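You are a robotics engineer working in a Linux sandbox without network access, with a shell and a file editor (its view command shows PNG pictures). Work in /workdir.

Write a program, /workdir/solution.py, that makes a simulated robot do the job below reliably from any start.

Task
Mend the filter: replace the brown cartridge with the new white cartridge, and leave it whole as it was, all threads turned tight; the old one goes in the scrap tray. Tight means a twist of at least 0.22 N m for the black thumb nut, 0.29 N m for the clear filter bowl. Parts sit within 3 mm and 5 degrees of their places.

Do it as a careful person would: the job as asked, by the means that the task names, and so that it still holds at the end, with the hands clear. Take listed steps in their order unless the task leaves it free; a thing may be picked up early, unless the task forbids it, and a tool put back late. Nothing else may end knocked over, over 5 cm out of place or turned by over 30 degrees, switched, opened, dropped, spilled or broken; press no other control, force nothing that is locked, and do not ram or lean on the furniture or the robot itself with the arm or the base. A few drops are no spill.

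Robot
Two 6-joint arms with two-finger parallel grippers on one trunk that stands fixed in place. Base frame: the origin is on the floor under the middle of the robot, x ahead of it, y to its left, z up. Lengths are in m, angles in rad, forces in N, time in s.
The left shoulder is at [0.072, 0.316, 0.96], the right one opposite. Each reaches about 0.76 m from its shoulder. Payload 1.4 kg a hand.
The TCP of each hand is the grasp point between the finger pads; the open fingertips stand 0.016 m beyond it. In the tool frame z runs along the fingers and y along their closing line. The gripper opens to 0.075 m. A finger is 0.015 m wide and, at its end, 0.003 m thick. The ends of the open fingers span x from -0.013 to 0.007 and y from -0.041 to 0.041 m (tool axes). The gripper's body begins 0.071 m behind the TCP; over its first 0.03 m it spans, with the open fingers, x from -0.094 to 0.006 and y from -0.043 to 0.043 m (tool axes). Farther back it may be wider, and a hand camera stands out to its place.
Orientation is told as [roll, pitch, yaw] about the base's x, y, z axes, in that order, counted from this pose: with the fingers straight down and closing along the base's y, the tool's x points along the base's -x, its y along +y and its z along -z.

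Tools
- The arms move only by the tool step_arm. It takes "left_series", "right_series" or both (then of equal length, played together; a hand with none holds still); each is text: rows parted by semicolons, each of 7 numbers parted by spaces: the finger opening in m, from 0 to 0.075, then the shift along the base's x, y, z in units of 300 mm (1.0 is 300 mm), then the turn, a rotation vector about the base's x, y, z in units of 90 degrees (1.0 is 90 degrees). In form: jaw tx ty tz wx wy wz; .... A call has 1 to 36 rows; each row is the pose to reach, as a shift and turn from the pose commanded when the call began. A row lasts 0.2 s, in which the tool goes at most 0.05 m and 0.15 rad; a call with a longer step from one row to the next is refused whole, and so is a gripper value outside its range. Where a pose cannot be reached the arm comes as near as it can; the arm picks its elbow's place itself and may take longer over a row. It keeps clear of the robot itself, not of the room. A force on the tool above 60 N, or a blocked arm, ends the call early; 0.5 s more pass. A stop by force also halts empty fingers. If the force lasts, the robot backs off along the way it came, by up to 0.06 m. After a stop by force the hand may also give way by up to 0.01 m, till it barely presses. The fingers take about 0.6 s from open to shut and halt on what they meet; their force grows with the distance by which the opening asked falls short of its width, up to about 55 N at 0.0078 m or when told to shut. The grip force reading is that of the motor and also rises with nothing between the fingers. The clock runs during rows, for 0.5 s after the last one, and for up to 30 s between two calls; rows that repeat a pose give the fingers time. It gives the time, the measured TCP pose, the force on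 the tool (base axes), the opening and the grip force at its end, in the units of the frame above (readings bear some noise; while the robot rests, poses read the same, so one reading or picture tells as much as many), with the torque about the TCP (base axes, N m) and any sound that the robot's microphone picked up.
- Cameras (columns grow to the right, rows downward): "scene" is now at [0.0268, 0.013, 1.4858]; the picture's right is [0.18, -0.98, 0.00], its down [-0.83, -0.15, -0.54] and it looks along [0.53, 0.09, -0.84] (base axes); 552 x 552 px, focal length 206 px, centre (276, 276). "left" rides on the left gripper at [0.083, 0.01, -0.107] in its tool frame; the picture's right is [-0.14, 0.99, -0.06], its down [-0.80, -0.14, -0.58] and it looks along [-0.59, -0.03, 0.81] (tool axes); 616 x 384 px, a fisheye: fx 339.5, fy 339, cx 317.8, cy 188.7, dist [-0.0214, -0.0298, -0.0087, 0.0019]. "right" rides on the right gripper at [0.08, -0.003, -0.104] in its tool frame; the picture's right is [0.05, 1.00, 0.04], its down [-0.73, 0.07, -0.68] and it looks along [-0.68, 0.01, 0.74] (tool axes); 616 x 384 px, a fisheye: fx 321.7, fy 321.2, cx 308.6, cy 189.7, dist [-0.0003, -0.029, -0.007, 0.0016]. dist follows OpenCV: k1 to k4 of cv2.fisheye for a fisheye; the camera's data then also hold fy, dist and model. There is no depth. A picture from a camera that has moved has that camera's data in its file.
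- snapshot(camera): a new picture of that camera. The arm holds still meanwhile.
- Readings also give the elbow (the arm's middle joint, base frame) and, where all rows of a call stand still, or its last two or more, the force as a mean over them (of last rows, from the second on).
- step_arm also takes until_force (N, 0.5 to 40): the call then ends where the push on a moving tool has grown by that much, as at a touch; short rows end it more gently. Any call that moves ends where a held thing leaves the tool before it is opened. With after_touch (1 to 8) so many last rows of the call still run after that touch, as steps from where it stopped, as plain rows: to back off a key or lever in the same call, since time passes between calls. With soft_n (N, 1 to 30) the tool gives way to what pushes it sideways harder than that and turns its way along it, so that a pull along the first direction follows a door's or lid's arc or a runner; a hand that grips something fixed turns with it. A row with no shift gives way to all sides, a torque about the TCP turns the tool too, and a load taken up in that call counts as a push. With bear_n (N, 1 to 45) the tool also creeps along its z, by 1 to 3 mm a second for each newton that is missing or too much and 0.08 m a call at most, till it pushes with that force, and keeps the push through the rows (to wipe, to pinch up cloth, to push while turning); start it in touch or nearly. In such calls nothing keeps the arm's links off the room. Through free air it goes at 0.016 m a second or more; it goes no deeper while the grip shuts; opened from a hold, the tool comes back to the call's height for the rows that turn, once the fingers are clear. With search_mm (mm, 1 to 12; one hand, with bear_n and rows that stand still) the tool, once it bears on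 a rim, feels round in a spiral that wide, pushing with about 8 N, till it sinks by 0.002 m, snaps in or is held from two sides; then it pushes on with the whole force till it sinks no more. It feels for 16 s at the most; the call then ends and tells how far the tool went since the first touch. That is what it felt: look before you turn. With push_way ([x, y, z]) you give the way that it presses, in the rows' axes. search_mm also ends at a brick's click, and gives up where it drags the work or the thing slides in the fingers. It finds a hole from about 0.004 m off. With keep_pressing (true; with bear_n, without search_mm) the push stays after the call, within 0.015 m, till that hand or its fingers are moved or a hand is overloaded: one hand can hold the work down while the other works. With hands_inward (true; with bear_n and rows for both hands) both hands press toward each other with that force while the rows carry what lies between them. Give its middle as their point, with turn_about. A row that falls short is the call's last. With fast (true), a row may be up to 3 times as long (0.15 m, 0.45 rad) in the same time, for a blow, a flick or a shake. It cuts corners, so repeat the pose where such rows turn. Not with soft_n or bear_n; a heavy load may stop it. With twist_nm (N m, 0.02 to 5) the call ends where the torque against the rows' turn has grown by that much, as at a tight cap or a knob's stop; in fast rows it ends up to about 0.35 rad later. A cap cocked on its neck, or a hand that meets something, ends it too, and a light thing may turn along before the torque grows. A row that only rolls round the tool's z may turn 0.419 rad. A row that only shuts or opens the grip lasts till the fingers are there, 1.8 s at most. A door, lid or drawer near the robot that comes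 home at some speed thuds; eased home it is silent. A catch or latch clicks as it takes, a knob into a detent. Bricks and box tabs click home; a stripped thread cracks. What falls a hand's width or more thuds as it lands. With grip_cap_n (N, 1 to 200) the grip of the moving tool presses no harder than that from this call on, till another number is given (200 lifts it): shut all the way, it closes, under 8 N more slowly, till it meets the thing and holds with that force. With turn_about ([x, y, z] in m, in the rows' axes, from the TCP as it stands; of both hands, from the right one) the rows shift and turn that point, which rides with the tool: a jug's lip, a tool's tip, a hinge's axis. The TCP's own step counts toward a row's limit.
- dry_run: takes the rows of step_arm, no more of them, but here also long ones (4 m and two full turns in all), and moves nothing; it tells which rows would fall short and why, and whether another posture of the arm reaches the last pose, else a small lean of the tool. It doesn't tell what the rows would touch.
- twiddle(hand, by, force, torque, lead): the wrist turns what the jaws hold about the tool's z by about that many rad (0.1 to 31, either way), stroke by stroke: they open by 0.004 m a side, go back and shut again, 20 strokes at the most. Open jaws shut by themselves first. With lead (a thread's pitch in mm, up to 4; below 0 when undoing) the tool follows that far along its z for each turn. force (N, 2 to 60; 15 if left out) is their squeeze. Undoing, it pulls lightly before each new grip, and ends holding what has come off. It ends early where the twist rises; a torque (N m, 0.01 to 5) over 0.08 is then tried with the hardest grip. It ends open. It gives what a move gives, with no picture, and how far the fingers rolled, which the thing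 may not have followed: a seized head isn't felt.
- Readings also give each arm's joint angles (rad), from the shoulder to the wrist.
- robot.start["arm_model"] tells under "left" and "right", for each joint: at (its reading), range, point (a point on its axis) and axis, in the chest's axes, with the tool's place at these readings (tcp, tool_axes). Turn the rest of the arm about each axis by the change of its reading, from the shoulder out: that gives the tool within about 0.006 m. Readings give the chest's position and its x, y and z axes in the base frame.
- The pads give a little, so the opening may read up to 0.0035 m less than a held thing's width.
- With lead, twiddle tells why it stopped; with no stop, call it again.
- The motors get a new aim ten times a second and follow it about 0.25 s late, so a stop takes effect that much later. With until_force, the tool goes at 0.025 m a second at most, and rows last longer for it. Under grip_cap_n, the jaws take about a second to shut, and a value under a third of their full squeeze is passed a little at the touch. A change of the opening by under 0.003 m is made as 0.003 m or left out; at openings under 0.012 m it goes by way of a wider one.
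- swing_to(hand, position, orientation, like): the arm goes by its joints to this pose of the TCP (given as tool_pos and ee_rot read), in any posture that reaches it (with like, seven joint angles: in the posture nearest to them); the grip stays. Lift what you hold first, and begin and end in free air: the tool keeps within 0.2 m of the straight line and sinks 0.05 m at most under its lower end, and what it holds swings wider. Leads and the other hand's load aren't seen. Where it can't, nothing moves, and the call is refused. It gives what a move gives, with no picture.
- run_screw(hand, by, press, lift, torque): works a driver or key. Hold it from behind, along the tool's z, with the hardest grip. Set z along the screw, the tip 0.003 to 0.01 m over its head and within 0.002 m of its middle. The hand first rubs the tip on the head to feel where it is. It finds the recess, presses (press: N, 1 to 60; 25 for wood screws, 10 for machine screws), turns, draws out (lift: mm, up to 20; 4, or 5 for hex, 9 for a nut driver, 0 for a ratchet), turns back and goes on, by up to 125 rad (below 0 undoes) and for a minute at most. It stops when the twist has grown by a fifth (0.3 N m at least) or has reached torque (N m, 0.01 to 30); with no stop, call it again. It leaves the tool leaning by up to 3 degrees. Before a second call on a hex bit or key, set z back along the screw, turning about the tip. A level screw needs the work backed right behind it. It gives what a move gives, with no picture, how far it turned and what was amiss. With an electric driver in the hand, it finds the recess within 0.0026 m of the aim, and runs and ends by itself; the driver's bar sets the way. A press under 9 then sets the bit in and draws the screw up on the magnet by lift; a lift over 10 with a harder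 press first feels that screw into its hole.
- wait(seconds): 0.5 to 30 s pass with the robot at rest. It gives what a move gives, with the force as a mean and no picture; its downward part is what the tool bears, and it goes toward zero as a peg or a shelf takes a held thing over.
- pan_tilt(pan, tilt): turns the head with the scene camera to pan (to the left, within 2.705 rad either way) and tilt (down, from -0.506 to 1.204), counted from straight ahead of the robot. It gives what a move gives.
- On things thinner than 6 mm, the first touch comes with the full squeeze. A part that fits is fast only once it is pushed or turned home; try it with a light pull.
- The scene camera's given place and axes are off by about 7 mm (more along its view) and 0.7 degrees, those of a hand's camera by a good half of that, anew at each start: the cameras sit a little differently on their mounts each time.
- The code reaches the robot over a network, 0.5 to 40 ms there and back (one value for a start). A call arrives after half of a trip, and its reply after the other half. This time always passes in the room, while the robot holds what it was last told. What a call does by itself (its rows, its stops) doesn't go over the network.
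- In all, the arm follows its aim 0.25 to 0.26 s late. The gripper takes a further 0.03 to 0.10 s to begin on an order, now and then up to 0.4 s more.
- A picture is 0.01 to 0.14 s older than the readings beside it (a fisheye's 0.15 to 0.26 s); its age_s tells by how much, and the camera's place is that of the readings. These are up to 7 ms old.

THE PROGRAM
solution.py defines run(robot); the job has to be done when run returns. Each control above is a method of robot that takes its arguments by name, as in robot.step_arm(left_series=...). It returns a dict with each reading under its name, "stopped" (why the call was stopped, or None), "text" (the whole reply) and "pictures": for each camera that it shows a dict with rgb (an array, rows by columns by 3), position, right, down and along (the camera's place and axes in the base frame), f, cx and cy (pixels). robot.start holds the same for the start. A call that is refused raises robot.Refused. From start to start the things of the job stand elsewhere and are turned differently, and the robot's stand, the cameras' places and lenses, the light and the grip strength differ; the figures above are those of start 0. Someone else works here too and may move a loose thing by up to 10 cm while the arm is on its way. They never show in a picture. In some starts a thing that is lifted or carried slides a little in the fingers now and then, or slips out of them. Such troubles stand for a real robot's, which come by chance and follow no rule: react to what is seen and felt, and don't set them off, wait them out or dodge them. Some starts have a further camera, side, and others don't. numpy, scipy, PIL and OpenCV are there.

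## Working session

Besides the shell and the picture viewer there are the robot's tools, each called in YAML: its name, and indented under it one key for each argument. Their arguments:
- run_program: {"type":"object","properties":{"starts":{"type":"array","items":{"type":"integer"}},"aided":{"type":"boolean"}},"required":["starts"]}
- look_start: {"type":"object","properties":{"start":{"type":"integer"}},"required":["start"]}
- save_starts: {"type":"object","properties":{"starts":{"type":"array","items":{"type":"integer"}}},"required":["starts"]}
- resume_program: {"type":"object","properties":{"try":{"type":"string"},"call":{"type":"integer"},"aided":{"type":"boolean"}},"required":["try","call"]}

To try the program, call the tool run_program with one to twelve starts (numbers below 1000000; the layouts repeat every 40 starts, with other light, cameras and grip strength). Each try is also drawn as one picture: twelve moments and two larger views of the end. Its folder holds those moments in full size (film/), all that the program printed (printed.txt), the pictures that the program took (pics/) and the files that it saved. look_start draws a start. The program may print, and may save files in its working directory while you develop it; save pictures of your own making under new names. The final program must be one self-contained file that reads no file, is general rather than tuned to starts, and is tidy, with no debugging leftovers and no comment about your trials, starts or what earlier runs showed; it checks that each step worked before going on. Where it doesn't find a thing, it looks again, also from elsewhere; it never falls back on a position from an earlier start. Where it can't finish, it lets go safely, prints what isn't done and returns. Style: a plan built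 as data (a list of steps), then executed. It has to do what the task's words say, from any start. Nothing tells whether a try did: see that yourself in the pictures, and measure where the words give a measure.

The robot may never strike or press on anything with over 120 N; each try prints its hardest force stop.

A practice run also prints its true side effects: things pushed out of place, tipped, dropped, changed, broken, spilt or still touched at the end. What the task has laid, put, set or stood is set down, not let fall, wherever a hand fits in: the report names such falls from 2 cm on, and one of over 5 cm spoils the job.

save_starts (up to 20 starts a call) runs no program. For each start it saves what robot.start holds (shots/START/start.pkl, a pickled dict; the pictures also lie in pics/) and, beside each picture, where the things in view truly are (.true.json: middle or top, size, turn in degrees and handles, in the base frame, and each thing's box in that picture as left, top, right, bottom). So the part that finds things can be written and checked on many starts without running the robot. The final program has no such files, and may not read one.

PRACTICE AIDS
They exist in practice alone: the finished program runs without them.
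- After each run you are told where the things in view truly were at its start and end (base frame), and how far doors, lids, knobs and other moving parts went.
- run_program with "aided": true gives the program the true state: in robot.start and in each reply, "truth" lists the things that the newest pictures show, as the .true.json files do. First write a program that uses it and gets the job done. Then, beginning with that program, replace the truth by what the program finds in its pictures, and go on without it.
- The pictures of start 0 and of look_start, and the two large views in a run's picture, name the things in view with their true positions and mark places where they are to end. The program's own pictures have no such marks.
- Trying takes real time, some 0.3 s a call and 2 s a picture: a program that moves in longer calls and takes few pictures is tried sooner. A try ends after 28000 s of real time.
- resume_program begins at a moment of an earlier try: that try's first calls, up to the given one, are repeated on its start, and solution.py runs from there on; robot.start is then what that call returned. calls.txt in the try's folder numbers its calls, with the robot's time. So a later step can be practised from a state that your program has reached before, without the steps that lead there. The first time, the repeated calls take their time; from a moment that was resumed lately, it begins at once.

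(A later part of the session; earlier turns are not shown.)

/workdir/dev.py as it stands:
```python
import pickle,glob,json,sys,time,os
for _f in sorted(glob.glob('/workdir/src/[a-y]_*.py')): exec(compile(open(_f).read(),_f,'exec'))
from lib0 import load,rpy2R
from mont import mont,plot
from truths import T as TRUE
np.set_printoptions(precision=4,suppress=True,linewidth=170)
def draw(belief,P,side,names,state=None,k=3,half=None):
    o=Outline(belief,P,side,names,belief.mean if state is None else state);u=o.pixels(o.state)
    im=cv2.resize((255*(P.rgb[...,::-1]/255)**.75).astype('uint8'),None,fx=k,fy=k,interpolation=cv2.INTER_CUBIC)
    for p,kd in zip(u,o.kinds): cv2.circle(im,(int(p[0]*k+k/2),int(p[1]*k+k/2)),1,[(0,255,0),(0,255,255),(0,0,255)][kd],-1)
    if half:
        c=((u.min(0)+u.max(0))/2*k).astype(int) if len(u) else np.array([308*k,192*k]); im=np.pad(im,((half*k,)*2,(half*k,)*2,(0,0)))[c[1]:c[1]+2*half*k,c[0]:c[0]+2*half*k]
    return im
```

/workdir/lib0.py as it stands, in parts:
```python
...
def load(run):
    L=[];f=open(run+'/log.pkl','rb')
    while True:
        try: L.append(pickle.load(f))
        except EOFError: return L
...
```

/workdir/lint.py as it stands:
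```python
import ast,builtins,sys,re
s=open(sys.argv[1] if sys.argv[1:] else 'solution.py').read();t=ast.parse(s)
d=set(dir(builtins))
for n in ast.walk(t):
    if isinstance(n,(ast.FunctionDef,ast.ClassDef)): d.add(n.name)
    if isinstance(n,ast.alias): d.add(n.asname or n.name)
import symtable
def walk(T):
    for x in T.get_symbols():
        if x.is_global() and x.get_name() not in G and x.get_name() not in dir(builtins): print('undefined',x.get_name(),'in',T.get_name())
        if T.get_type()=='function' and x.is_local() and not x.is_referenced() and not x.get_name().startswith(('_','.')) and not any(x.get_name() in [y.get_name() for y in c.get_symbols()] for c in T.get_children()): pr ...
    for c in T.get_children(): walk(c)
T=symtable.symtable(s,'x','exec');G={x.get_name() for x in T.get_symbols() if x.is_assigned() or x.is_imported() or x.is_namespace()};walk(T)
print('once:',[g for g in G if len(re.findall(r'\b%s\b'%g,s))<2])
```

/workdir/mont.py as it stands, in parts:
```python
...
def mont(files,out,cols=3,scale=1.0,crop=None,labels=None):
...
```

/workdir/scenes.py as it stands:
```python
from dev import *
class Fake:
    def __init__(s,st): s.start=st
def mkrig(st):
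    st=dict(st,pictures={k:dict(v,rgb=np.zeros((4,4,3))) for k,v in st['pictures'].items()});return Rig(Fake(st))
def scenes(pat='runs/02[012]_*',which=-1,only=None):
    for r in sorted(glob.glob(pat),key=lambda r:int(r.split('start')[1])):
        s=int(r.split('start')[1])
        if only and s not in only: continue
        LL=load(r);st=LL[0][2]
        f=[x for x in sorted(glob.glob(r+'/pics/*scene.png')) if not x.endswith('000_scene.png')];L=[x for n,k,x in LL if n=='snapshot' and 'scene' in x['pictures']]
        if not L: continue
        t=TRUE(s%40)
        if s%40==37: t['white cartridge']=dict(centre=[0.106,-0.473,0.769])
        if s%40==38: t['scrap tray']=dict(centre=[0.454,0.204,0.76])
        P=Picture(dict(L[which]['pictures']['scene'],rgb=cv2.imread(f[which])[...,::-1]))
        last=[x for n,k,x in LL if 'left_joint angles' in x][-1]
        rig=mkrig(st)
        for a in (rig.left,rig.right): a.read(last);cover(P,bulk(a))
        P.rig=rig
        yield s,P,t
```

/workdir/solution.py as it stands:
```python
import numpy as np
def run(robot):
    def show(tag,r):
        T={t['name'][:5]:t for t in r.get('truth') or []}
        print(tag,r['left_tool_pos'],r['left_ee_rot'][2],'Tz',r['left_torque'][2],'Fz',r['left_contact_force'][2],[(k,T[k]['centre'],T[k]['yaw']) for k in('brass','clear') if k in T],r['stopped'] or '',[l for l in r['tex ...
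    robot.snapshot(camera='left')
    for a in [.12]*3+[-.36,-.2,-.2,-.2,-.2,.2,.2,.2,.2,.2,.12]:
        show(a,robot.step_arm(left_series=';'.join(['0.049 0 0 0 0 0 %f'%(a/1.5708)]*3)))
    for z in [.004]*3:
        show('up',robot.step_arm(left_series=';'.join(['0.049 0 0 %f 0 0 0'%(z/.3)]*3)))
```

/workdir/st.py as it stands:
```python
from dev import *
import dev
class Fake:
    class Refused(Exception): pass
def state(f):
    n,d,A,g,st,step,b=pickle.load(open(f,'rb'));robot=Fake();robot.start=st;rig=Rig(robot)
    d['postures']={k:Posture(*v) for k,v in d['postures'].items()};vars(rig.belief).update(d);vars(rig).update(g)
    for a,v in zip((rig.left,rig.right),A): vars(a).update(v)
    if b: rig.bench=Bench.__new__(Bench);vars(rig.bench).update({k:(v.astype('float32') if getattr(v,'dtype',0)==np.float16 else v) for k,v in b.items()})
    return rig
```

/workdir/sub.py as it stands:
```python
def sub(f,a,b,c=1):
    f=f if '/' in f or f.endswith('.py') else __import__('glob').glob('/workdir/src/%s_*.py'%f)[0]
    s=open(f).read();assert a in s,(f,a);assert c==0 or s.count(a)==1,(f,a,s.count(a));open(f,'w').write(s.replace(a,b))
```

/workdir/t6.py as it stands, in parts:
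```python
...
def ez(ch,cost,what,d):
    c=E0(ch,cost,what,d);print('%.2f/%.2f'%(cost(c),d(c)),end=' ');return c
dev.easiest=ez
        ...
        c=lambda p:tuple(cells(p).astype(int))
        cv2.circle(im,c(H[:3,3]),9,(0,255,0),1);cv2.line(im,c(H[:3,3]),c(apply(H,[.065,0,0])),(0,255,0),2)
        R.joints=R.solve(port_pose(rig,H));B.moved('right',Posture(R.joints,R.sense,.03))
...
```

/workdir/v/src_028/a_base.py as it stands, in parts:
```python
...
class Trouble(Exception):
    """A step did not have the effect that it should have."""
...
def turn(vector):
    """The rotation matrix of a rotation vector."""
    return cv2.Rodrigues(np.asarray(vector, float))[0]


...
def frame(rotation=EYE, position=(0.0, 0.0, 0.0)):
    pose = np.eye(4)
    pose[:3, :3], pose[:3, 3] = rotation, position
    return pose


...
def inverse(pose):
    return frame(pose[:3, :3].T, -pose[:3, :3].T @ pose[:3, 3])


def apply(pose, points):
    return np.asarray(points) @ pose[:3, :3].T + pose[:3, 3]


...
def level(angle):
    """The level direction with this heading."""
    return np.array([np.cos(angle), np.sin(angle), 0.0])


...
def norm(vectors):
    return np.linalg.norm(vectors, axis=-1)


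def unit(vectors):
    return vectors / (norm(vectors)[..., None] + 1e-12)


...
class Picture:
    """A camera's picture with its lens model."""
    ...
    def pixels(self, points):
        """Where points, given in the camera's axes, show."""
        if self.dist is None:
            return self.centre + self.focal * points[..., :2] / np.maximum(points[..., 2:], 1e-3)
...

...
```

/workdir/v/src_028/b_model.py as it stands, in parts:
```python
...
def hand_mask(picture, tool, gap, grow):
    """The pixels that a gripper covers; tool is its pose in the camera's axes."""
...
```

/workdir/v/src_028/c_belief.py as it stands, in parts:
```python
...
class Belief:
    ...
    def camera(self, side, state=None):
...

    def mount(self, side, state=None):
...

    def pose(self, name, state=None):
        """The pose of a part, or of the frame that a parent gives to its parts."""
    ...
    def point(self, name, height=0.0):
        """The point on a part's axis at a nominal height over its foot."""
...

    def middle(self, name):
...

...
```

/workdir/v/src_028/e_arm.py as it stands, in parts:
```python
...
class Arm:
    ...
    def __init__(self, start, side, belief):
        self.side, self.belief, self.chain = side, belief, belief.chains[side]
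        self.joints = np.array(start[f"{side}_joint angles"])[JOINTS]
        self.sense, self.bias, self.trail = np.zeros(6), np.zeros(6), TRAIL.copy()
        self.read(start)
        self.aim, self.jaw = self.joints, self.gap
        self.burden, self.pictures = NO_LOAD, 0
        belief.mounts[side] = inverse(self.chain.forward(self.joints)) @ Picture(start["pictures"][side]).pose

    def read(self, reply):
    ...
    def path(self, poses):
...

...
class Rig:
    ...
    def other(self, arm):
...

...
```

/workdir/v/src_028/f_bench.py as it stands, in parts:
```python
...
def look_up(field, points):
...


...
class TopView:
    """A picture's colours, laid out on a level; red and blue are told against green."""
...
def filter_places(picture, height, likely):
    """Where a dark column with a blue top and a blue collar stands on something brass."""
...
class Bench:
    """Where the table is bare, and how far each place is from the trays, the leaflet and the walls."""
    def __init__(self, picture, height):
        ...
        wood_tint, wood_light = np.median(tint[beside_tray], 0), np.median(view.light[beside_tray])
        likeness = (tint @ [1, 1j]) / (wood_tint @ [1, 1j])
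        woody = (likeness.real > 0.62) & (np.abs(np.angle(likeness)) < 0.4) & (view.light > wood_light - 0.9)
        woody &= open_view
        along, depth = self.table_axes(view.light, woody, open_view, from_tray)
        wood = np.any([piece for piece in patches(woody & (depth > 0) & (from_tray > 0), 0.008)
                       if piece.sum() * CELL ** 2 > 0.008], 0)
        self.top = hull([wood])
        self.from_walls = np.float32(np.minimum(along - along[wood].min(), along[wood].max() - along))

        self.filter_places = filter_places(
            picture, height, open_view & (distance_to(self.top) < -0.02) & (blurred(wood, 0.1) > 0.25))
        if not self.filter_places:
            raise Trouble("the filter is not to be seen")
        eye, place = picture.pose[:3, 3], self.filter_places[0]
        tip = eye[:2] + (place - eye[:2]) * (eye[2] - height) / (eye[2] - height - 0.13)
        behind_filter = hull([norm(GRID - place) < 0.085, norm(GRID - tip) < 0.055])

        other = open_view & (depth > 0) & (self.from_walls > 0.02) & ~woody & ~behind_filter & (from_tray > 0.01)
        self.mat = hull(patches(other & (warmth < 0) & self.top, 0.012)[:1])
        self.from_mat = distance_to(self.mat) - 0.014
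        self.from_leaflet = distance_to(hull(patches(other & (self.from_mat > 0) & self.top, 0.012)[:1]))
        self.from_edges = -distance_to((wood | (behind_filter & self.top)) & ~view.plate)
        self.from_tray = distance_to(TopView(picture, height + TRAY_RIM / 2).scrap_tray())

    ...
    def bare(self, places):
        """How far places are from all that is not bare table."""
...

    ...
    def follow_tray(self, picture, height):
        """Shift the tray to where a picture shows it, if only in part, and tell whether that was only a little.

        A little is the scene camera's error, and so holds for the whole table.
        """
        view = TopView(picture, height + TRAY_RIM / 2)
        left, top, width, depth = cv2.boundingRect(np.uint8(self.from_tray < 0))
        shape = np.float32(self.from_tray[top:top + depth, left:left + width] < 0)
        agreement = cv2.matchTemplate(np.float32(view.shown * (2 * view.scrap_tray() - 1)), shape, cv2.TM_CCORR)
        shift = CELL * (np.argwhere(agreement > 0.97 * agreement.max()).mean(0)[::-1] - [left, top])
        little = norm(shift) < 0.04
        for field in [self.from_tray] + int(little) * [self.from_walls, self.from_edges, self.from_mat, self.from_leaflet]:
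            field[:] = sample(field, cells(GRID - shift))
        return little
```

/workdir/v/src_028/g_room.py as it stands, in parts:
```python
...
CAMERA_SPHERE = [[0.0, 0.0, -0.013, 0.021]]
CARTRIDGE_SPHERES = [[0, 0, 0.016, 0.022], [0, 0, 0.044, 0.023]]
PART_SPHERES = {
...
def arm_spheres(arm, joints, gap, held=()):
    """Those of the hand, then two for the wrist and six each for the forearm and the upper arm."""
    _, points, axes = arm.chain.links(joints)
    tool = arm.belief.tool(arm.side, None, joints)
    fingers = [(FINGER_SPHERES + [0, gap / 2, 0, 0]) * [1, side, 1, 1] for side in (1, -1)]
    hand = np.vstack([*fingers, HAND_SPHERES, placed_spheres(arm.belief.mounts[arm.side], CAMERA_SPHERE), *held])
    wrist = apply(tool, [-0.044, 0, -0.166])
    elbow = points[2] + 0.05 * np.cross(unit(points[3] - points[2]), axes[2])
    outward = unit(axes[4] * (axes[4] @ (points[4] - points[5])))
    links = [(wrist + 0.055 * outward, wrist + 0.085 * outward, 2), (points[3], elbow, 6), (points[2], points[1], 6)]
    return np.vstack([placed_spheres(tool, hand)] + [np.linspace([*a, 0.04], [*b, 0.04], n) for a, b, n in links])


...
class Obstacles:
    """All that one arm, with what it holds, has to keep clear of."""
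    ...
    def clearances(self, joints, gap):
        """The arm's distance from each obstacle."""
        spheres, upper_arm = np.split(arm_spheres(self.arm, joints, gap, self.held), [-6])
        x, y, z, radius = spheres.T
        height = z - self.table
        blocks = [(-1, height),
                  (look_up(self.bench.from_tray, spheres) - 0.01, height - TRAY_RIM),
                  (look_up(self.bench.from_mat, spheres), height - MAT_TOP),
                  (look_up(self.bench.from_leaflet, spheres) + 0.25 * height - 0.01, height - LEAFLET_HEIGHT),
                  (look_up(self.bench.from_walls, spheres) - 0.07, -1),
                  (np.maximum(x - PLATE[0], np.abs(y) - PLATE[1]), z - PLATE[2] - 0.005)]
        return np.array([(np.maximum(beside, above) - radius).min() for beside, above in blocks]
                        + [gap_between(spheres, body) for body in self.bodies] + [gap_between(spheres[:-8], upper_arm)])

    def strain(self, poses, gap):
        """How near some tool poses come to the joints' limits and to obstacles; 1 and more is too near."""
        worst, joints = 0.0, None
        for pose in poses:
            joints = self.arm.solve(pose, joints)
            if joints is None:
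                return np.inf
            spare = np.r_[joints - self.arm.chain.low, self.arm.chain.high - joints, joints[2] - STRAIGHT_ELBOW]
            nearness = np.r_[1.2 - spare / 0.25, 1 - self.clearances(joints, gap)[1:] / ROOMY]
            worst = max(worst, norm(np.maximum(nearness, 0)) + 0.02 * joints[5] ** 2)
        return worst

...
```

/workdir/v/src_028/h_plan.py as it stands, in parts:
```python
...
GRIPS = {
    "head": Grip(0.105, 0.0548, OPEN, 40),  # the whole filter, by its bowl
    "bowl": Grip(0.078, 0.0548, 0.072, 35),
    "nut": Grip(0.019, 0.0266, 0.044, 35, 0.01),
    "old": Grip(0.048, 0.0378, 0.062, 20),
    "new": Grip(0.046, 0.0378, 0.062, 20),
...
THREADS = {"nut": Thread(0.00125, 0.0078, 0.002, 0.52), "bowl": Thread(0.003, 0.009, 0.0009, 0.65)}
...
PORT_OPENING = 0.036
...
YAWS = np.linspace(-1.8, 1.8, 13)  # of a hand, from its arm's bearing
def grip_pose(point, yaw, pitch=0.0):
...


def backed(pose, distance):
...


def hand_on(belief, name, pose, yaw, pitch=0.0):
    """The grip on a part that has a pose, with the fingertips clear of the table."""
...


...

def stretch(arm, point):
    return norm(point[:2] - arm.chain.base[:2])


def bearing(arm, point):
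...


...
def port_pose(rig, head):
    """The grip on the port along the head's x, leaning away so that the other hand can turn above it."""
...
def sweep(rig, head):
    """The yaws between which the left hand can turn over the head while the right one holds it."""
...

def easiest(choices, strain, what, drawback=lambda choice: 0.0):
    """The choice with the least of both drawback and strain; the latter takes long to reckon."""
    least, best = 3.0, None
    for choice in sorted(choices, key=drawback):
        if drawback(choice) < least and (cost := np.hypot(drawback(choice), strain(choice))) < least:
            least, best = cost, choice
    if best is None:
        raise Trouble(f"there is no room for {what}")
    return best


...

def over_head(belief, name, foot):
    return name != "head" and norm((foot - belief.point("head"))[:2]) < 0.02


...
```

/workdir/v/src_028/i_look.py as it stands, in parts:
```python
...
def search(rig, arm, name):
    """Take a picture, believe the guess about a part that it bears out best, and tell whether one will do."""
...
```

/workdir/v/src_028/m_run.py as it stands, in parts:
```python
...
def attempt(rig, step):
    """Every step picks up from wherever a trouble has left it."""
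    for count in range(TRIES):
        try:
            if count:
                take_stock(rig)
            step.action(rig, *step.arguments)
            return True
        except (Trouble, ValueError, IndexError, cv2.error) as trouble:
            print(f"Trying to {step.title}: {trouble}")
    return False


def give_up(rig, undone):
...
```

```bash
cd /workdir && python - <<'E'
from st import *
import re
for r in sorted(glob.glob('runs/02[3-8]*')):
    if not os.path.exists(r+'/s2.pkl'): continue
    L=[x for x in load(r) if x[0]!='note'];rig=None;last=None
    for k,(n,kw,d) in enumerate(L):
        t=d.get('text','')
        if 'would meet' in t:
            rig=rig or state(r+'/s2.pkl');side=re.search(r'(\w+) hand out of reach',t)[1];A=getattr(rig,side);rig.left.read(d);rig.right.read(d)
            if last is not None and norm(last-A.joints)<.05: continue
            last=A.joints;c=Obstacles(rig,A).clearances(A.joints,A.gap);rows=kw[side+'_series'].count(';')+1
            print(r[5:],k,side,re.search(r'\((row.*?)\)',t)[1][:60],'of',rows,A.joints.round(2),'plate %.3f other %.3f upper %.3f'%(c[5],c[6],c[-1]),A.pose[:3,3].round(3))
E
```

```text
025_start0 153 left row 5: the arm would meet the other arm; short by 0.011 m an of 11 [ 0.22 -0.11  1.92  1.12  1.68  0.41] plate 0.136 other 0.013 upper 0.085 [0.318 0.245 0.984]
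025_start0 155 left row 8: the arm would meet the other arm; short by 0.007 m an of 16 [-0.03  0.02  1.84  1.25  1.42 -0.45] plate 0.134 other 0.002 upper 0.104 [0.319 0.302 0.971]
025_start0 193 left row 4: the arm would meet the other arm; short by 0.016 m an of 11 [ 0.12 -0.14  2.12  0.91  1.66  0.31] plate 0.097 other -0.000 upper 0.071 [0.319 0.274 0.938]
025_start0 195 left row 3: the arm would meet the other arm; short by 0.006 m an of 15 [-0.03 -0.01  2.14  0.85  1.56 -0.07] plate 0.074 other 0.004 upper 0.074 [0.322 0.309 0.903]
025_start0 197 left row 2: the arm would meet the other arm; short by 0.009 m an of 14 [-0.    0.08  2.14  0.76  1.57  0.1 ] plate 0.054 other -0.004 upper 0.085 [0.338 0.298 0.881]
025_start0 207 left row 7: the arm would meet the other arm; short by 0.007 m an of 11 [ 0.29 -0.18  1.95  1.11  1.82  0.65] plate 0.130 other 0.014 upper 0.103 [0.317 0.243 0.994]
025_start14 163 right row 2: the arm would meet the other arm; short by 0.008 m an of 2 [ 1.21  1.06  1.07  0.6   1.98 -1.5 ] plate 0.055 other 0.008 upper 0.227 [0.362 0.194 0.813]
025_start31 11 left row 7: the arm would meet the robot's body; short by 0.004 m of 13 [-1.05 -0.62  2.46  0.88  1.52 -0.24] plate 0.020 other 0.409 upper 0.001 [0.145 0.456 0.933]
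025_start31 232 left row 15: the arm would meet the robot's body; short by 0.022  of 19 [ 0.12 -0.69  2.37  0.93  1.57  0.03] plate 0.077 other 0.505 upper -0.001 [0.243 0.279 0.968]
025_start31 307 left row 5: the arm would meet the robot's body; short by 0.003 m of 10 [ 0.15 -0.5   2.41  0.89  1.48 -0.19] plate 0.059 other 0.493 upper 0.005 [0.244 0.268 0.929]
025_start31 327 left row 9: the arm would meet the other arm; short by 0.042 m an of 15 [ 0.09 -0.46  2.08  0.69  1.02 -0.67] plate 0.131 other -0.008 upper 0.148 [0.351 0.213 1.065]
025_start31 355 left row 15: the arm would meet the robot's body; short by 0.007  of 18 [-0.22 -0.95  2.6   1.18  0.81 -1.14] plate 0.019 other 0.043 upper 0.011 [0.182 0.241 0.938]
025_start31 373 left row 1: the arm would meet the robot's body; short by 0.034 m of 15 [-0.23 -0.95  2.6   1.2   0.8  -1.19] plate 0.018 other 0.037 upper 0.012 [0.18  0.241 0.938]
028_start37 217 right row 9: the arm would meet the robot's body; short by 0.005 m of 12 [-1.23 -0.06  2.32  0.96  1.54 -0.31] plate 0.026 other 0.547 upper 0.037 [ 0.11  -0.465  0.877]
```

```bash
cd /workdir && python - <<'E'
from st import *
import re
for r in sorted(glob.glob('runs/02[78]*')):
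    L=[x for x in load(r) if x[0]!='note'];ok=[];bad=[]
    for k,(n,kw,d) in enumerate(L):
        if n=='step_arm' and kw.get('fast'):
            p=[x[2] for x in L[:k] if 'left_joint angles' in x[2]][-1]
            (bad if "can't take" in d['text'] else ok).append(p['left_joint angles'][6])
    print(r[5:],'ok',ok and (min(ok),max(ok)),'bad',len(bad),bad and (min(bad),max(bad)))
print(L[0][2]['arm_model']['left']['range'])
# tray level
for lev in (.0125,.02,.027):
  E=[]
  for r in sorted(glob.glob('runs/028*')):
    rig=state(r+'/s2.pkl');B=rig.belief;b0=state(r+'/s1.pkl').bench
    L=[x for x in load(r) if x[0]!='note'];n=pickle.load(open(r+'/s2.pkl','rb'))[0]
    sn=[x for x in L[1:n+1] if x[0]=='snapshot'];F=sorted(f for f in glob.glob(r+'/pics/*.png') if not os.path.basename(f).startswith('000'))
    P=Picture(dict(sn[-1][2]['pictures']['left'],rgb=cv2.imread(F[len(sn)-1])[...,::-1]));P.pose=B.camera('left');P.covered|=hand_mask(P,inverse(B.mount('left')),rig.left.gap,3)
    t=TRUE(int(r.split('start')[1]));off=B.point('head')[:2]-t['brass filter head']['centre'][:2];want=t['scrap tray']['centre'][:2]+off
    e0=b0.tray-want;b0.follow_tray(P,B.table+lev-TRAY_RIM/2);u=unit(want-P.pose[:2,3]);e=b0.tray-want;E.append([e@u,np.cross(u,e),norm(e0),norm(e)])
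  print(lev,(np.array(E).T*1e3).round())
E
```

```text
027_start0 ok (0.421, 1.747) bad 0 []
027_start21 ok [] bad 0 []
027_start31 ok (0.614, 1.686) bad 0 []
027_start37 ok (0.028, 1.658) bad 0 []
027_start5 ok (0.309, 1.682) bad 0 []
027_start7 ok (0.117, 1.705) bad 6 (1.681, 1.702)
028_start0 ok (0.428, 1.752) bad 0 []
028_start2 ok [] bad 0 []
028_start21 ok (0.188, 1.639) bad 12 (1.628, 1.637)
028_start3 ok (0.225, 1.625) bad 0 []
028_start37 ok (0.03, 1.66) bad 0 []
028_start4 ok (0.312, 1.669) bad 8 (1.651, 1.663)
028_start6 ok (0.22, 1.707) bad 0 []
028_start7 ok (0.145, 1.695) bad 7 (1.686, 1.693)
028_start8 ok (0.241, 1.73) bad 0 []
[[-2.58309, 3.01942], [-1.53589, 2.05949], [0.0, 0.0], [0.03491, 3.05433], [-1.53589, 1.53589], [0.03491, 3.10669], [-2.05949, 2.05949]]
0.0125 [[ 9. 16. 15. 11. 16. 10. 15. 12. 11.]
 [-2. -1. -3. -1.  0.  1. -3. -3. -2.]
 [18. 15. 14. 10. 10. 14.  4.  1.  7.]
 [ 9. 16. 15. 11. 16. 10. 15. 13. 11.]]
0.02 [[-1.  3.  5. -0.  7. -0.  4.  3.  2.]
 [-2.  0. -3. -2.  0. -0. -2. -2. -2.]
 [18. 15. 14. 10. 10. 14.  4.  1.  7.]
 [ 3.  3.  6.  2.  7.  0.  4.  4.  3.]]
0.027 [[-10.  -3.  -4.  -6.  -2.  -7.  -3.  -6.  -7.]
 [ -2.  -2.  -2.  -1.   0.   0.  -3.  -1.  -3.]
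 [ 18.  15.  14.  10.  10.  14.   4.   1.   7.]
 [ 10.   3.   5.   6.   2.   7.   4.   6.   7.]]<stdin>:20: DeprecationWarning: Arrays of 2-dimensional vectors are deprecated. Use arrays of 3-dimensional vectors instead. (deprecated in NumPy 2.0)
```

```bash
cd /workdir && cat > e_.py <<'E'
from sub import sub
import re
sub('f','''        view = TopView(picture, height + TRAY_RIM / 2)
        left,''','''        view = TopView(picture, height + 0.9 * TRAY_RIM)
        left,''')
s=open('src/h_plan.py').read();i=s.index('def easiest(');j=s.index('def over_head(')
s=s[:i]+'''def easiest(choices, strain, what, drawback):
    """The choice with the least of both drawback and strain; the latter takes long to reckon."""
    drawbacks = [drawback(choice) for choice in choices] if callable(drawback) else drawback
    least, best = 3.0, None
    for index in np.argsort(drawbacks, kind="stable"):
        if drawbacks[index] < least and (cost := np.hypot(drawbacks[index], strain(choices[index]))) < least:
            least, best = cost, choices[index]
    if best is None:
        raise Trouble(f"there is no room for {what}")
    return best


def short_of(wanted, values):
    return np.maximum(0.0, 1 - values / wanted)


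def free_spots(rig, arm, margin):
    """Places on the bare table that a hand may reach from above."""
    spots = GRID[::3, ::3].reshape(-1, 2)
    spots = spots[(rig.bench.bare(spots) > margin) & (np.abs(stretch(arm, spots) - 0.37) < 0.14)]
    return np.c_[spots, np.full(len(spots), rig.belief.table)]


def holder_points(rig, head):
    """Points along the right arm when it holds the head."""
    tips, camera, wrist = apply(port_pose(rig, head), [[0, 0, 0], rig.belief.mounts["right"][:3, 3], WRIST])
    return [tips, camera, *np.linspace(wrist, rig.right.chain.base, 7)]


def parking_drawbacks(rig, spots, head, others):
    """How ill some places suit a loose part: it is to stand near the head, but clear of it and of other points."""
    def distance(points):
        return norm(spots[:, None, :2] - np.array(points)[:, :2]).min(1)

    ports = apply(head, np.linspace([-0.05, 0, 0], [0.05, 0, 0], 5))
    return norm(np.stack([1.5 * short_of(0.15, look_up(rig.bench.from_edges, spots)),
                          1.5 * short_of(0.07, rig.bench.bare(spots)),
                          3 * short_of(0.12, distance([head[:3, 3], *others])),
                          25 * short_of(0.072, distance([*ports, *others])),
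                          np.maximum(0, stretch(rig.left, spots) - 0.48) / 0.05,
                          3 * norm(spots - head[:3, 3])], -1))


def choose_station(rig):
    """Where and how to stand the head so that both hands can work on it, with room for its parts beside it."""
    left, right = (Obstacles(rig, arm, [rig.other(arm), *SHAPES]) for arm in (rig.left, rig.right))
    bench, now, spots = rig.bench, rig.belief.point("head"), free_spots(rig, rig.left, 0.045)

    def drawback(head):
        spot, holder = head[:3, 3], holder_points(rig, head)
        for_nut = spots[parking_drawbacks(rig, spots, head, holder).argmin()]
        return norm(np.r_[2 * short_of(0.11, look_up(bench.from_edges, spot)),
                          short_of(0.1, bench.bare(spot)),
                          4 * short_of(0.05, bench.bare(apply(head, [[-0.06, 0, 0], [0.06, 0, 0]])).min()),
                          3 * short_of(1.8, np.ptp(sweep(rig, head))),
                          max(0, stretch(rig.right, spot) - 0.6) / 0.1,
                          1.5 * max(0, parking_drawbacks(rig, spots, head, [*holder, for_nut]).min() - 0.6),
                          2 * norm(spot - now)])

    def strain(head):
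        spot, hold, (first, last) = head[:3, 3], port_pose(rig, head), sweep(rig, head)
        turning = [grip_pose(spot + UP * 0.135, yaw) for yaw in np.linspace(first, last - 0.2, 5)]
        return np.hypot(right.strain([hold, backed(hold, 0.06)], PORT_OPENING),
                        left.strain(turning + [grip_pose(spot + UP * 0.21, last - 0.2)], OPEN))

    heads = [frame(turn(UP * (bearing(rig.right, spot) + lag)), spot)
             for spot in spots[stretch(rig.right, spots) < 0.71] for lag in (-2.05, -1.8, 1.8, 2.05)]
    return easiest(heads, strain, "working on the filter", drawback)


def choose_parking(rig, arm, name):
    """A place for a loose part; the bowl leaves the best one to the nut."""
    belief, obstacles = rig.belief, Obstacles(rig, arm, [name])
    head, spots = belief.pose("head"), free_spots(rig, arm, 0.04)
    others = [belief.middle(other) for other, parent in belief.parents.items() if parent == "table" and other != name]
    if name in THREADS:
        others += holder_points(rig, head)
    if name == "bowl" and belief.parents["nut"] == "head":
        others.append(choose_parking(rig, arm, "nut"))
    obstacles.held = []

    def strain(spot):
        hands = [hand_on(belief, name, frame(EYE, spot), bearing(arm, spot) + yaw) for yaw in YAWS[2::4]]
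        return min(obstacles.strain([hand, backed(hand, 0.06)], GRIPS[name].opening) for hand in hands)

    return easiest(spots, strain, f"setting the {TITLES[name]} down", parking_drawbacks(rig, spots, head, others))


'''+s[j:]
open('src/h_plan.py','w').write(s)
sub('h','''def stretch(arm, point):
    return norm(point[:2] - arm.chain.base[:2])''','''def stretch(arm, points):
    return norm(points[..., :2] - arm.chain.base[:2])''')
sub('g','''    wrist = apply(tool, [-0.044, 0, -0.166])
''','''    wrist = apply(tool, WRIST)
''')
sub('g','''CARTRIDGE_SPHERES = ''','''WRIST = np.array([-0.044, 0.0, -0.166])
CARTRIDGE_SPHERES = ''')
sub('t6.py',"print('%.2f/%.2f'%(cost(c),d(c)),end=' ')","print('%.2f/%.2f'%(cost(c),d(c) if callable(d) else d[norm(ch-c).argmin()]),end=' ')")
sub('t6.py',"cv2.line(im,c(H[:3,3]),c(apply(H,[.065,0,0])),(0,255,0),2)","cv2.line(im,c(H[:3,3]),c(apply(H,[.065,0,0])),(0,255,0),2);cv2.line(im,c(H[:3,3]),c(apply(H,[-.065,0,0])),(0,255,0),1);[cv2.circle(im,c(p),1,(0,0,255),-1) for p in holder_points(rig,H)]")
E
python e_.py; python lint.py | grep -v unused; python t6.py 0 1 21 27 38 5 7 36 37 31 22 19
```

```text
once: ['run', 'np']
0: 0.35/1.18 0.21/0.38 0.14/0.84 0.02/0.43 [0.392 0.304] L 0.33 R 0.69 edge 0.099 [0.44 1.81] 2.0s
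1: 0.51/1.33 0.00/0.83 0.08/1.04 0.02/0.84 [0.416 0.1  ] L 0.41 R 0.54 edge 0.064 [-0.33  1.29] 1.9s
5: 1.19/1.15 0.29/0.73 0.96/1.06 0.26/0.67 [0.452 0.064] L 0.46 R 0.53 edge 0.101 [-0.13  1.26] 6.3s
7: 0.62/0.82 0.43/0.55 1.22/1.48 0.57/0.77 [0.428 0.1  ] L 0.42 R 0.54 edge 0.096 [-0.34  1.3 ] 10.1s
19: 0.92/0.72 0.02/0.42 0.17/0.88 0.02/0.45 [0.488 0.196] L 0.44 R 0.66 edge 0.100 [-0.02  1.56] 3.7s
21: 1.10/2.05 0.00/0.71 0.10/0.97 0.02/0.73 [0.356 0.184] L 0.32 R 0.57 edge 0.053 [-0.15  1.43] 0.5s
22: 0.29/0.56 0.00/0.36 0.13/0.53 0.00/0.38 [0.38  0.256] L 0.32 R 0.64 edge 0.104 [-0.12  1.66] 6.0s
27: 0.61/1.52 0.07/1.00 0.00/1.08 0.07/1.00 [0.296 0.064] L 0.33 R 0.43 edge 0.084 [-0.17  1.01] 1.8s
31: 0.16/1.84 0.02/1.04 0.02/1.04 0.02/1.04 [0.284 0.016] L 0.36 R 0.39 edge 0.074 [-0.22  0.9 ] 1.5s
36: 0.99/0.74 0.12/0.56 0.47/1.27 0.32/0.68 [ 0.38  -0.008] L 0.44 R 0.43 edge 0.106 [-0.43  1.03] 7.4s
37: 1.17/0.85 0.32/0.82 1.94/1.16 0.32/0.82 [0.464 0.088] L 0.46 R 0.56 edge 0.100 [-0.4   1.32] 8.4s
38: 0.28/1.32 0.26/0.90 0.00/0.97 0.26/0.90 [0.356 0.064] L 0.38 R 0.47 edge 0.079 [-0.28  1.13] 1.6s
```

View /workdir/v/a.png

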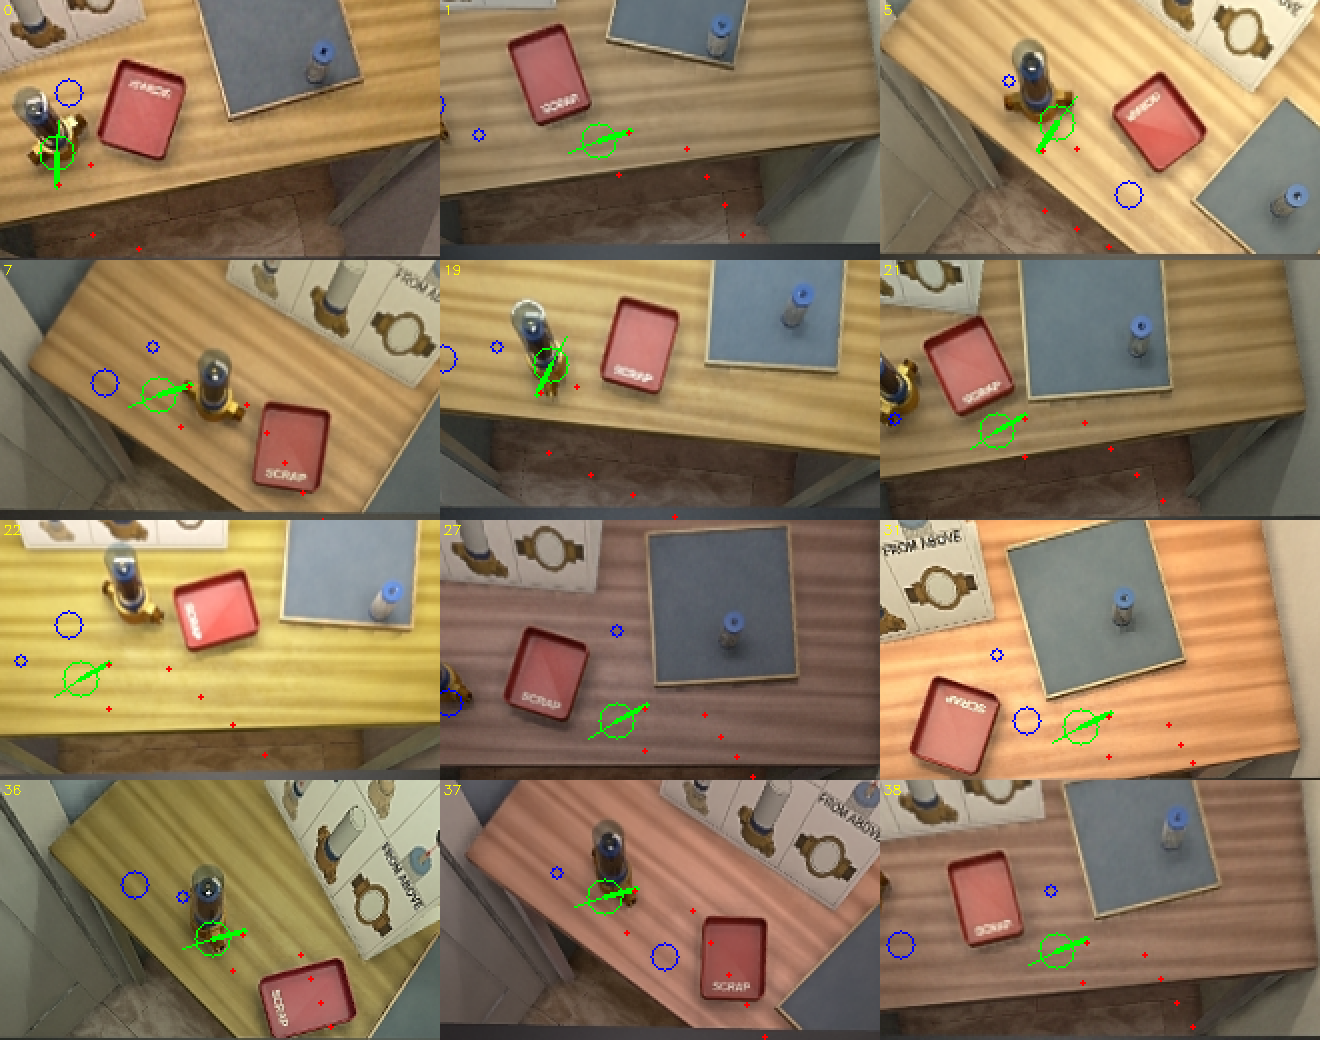

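```bash
cd /workdir && cat > t7.py <<'E'
from scenes import *
ims=[];labs=[]
for s,P,t in scenes(only=[int(a) for a in sys.argv[1:]]):
    rig=P.rig;B=rig.belief;b=rig.bench=Bench(P,.74);L,R=rig.left,rig.right
    B.put('head','table',[*b.filter_places[0],0,0,0,0],0);B.put('new','table',[*t['white cartridge']['centre'][:2],0,0,0,0],0)
    for n in('old','nut','bowl'): B.put(n,'head',[0,0,SEATS[n],0,0,0],0)
    im=cv2.resize(P.rgb[...,::-1].astype('uint8'),None,fx=2,fy=2);px=lambda p:tuple((2*P.pixels(apply(inverse(P.pose),p))).astype(int))
    o=Obstacles(rig,L,[R,*SHAPES])
    for p in free_spots(rig,L,.04)[::2]:
        hands=[hand_on(B,'bowl',frame(EYE,p),bearing(L,p)+y) for y in YAWS[2::4]];v=min(o.strain([h,backed(h,.06)],.072) for h in hands)
        cv2.circle(im,px(p),2,(0,255,0) if v<.6 else (0,255,255) if v<1.2 else (0,0,255),-1)
    W=GRID[np.abs(b.from_walls-.07)<.002]
    for w in W[::2]:
        for z,c in((.74,(255,0,0)),(0,(255,255,0))): cv2.circle(im,px(np.r_[w,z]),1,c,-1)
    ims.append(im[200:800,150:800]);labs.append(s)
mont(ims,'v/a.png',2,labels=labs)
E
python t7.py 7 37
```

```text
(no output)
```

View /workdir/v/a.png

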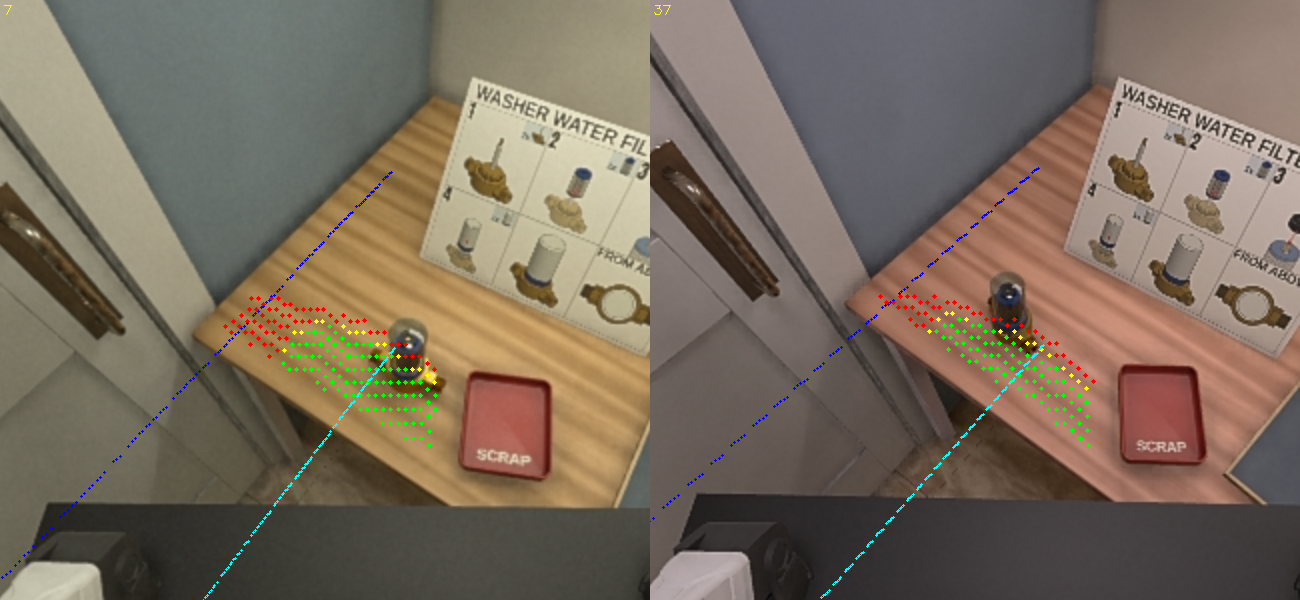

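```bash
cd /workdir && cat > e_.py <<'E'
from sub import sub
sub('f','''        self.from_walls = np.float32(np.minimum(along - along[wood].min(), along[wood].max() - along))
''','''        jutting = np.clip(0.02 - depth, 0.02, 0.07)  # the door's frame and handle, in front of the table
        self.from_walls = np.float32(np.minimum(along - along[wood].min(), along[wood].max() - along) - jutting)
''')
sub('f','(self.from_walls > 0.02)','(self.from_walls > 0)')
sub('g','(look_up(self.bench.from_walls, spheres) - 0.07, -1)','(look_up(self.bench.from_walls, spheres), -1)')
sub('g','''(np.maximum(x - PLATE[0], np.abs(y) - PLATE[1]), z - PLATE[2] - 0.005)]''','''(np.maximum(x - PLATE[0], np.abs(y) - PLATE[1]) - 0.018, z - PLATE[2] - 0.023)]''')
sub('h','''                          1.5 * short_of(0.07, rig.bench.bare(spots)),
''','''                          1.5 * short_of(0.07, rig.bench.bare(spots)),
                          4 * short_of(0.1, look_up(rig.bench.from_walls, spots)),
''')
sub('h','''                          np.maximum(0, stretch(rig.left, spots) - 0.48) / 0.05,
''','''                          np.maximum(0, stretch(rig.left, spots) - 0.48) / 0.04,
                          1.2 * np.maximum(0, unit(head[:3, 3] - spots) @ level(bearing(rig.right, head[:3, 3]))),
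''')
# shunned postures
sub('e','''        self.burden, self.pictures = NO_LOAD, 0
''','''        self.burden, self.pictures = NO_LOAD, 0
        self.shunned = []  # postures in which the present step has met trouble
''')
sub('g','''            nearness = np.r_[1.2 - spare / 0.25, 1 - self.clearances(joints, gap)[1:] / ROOMY]
''','''            nearness = np.r_[1.2 - spare / 0.25, 1 - self.clearances(joints, gap)[1:] / ROOMY,
                             [0.9 - norm(joints - posture) for posture in self.arm.shunned]]
''')
sub('m','''    for count in range(TRIES):
        try:
''','''    rig.left.shunned, rig.right.shunned = [], []
    for count in range(TRIES):
        try:
''')
sub('m','''            print(f"Trying to {step.title}: {trouble}")
''','''            print(f"Trying to {step.title}: {trouble}")
            for arm in (rig.left, rig.right):
                arm.shunned.append(arm.joints)
''')
E
python e_.py; python lint.py | grep -v unused; python t6.py 0 1 21 27 38 5 7 36 37 31 22 19
```

```text
once: ['np', 'run']
0: 0.70/1.25 0.05/0.39 0.00/0.72 0.05/0.39 [0.404 0.292] L 0.34 R 0.68 edge 0.085 [0.41 1.78] 2.2s
1: 0.51/1.33 0.00/0.83 0.08/1.04 0.02/0.84 [0.416 0.1  ] L 0.41 R 0.54 edge 0.064 [-0.33  1.29] 1.8s
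5: 1.12/1.41 0.06/0.75 0.71/1.29 0.17/0.77 [0.44  0.052] L 0.45 R 0.52 edge 0.098 [-0.13  1.22] 5.2s
7: 0.62/0.87 0.14/0.43 0.68/1.20 0.40/0.85 [0.428 0.1  ] L 0.42 R 0.54 edge 0.096 [-0.34  1.3 ] 4.5s
19: 0.92/0.72 0.02/0.42 0.17/0.88 0.02/0.45 [0.488 0.196] L 0.44 R 0.66 edge 0.100 [-0.02  1.56] 3.6s
21: 1.10/2.05 0.00/0.71 0.10/0.97 0.02/0.73 [0.356 0.184] L 0.32 R 0.57 edge 0.053 [-0.15  1.43] 0.5s
22: 0.29/0.56 0.00/0.36 0.13/0.53 0.00/0.38 [0.38  0.256] L 0.32 R 0.64 edge 0.104 [-0.12  1.66] 5.9s
27: 0.61/1.52 0.07/1.00 0.00/1.08 0.07/1.00 [0.296 0.064] L 0.33 R 0.43 edge 0.084 [-0.17  1.01] 1.9s
31: 0.40/1.89 0.02/1.05 0.04/1.02 0.02/1.05 [0.296 0.004] L 0.38 R 0.38 edge 0.066 [-0.26  0.9 ] 2.3s
36: 0.99/0.74 0.12/0.56 0.30/1.10 0.12/0.67 [ 0.38  -0.008] L 0.44 R 0.43 edge 0.106 [-0.43  1.03] 4.0s
37: 1.15/1.10 0.18/0.61 0.47/1.22 0.33/0.59 [0.428 0.04 ] L 0.45 R 0.50 edge 0.100 [-0.17  1.19] 6.1s
38: 0.28/1.32 0.26/0.90 0.00/0.97 0.26/0.90 [0.356 0.064] L 0.38 R 0.47 edge 0.079 [-0.28  1.13] 1.6s
```

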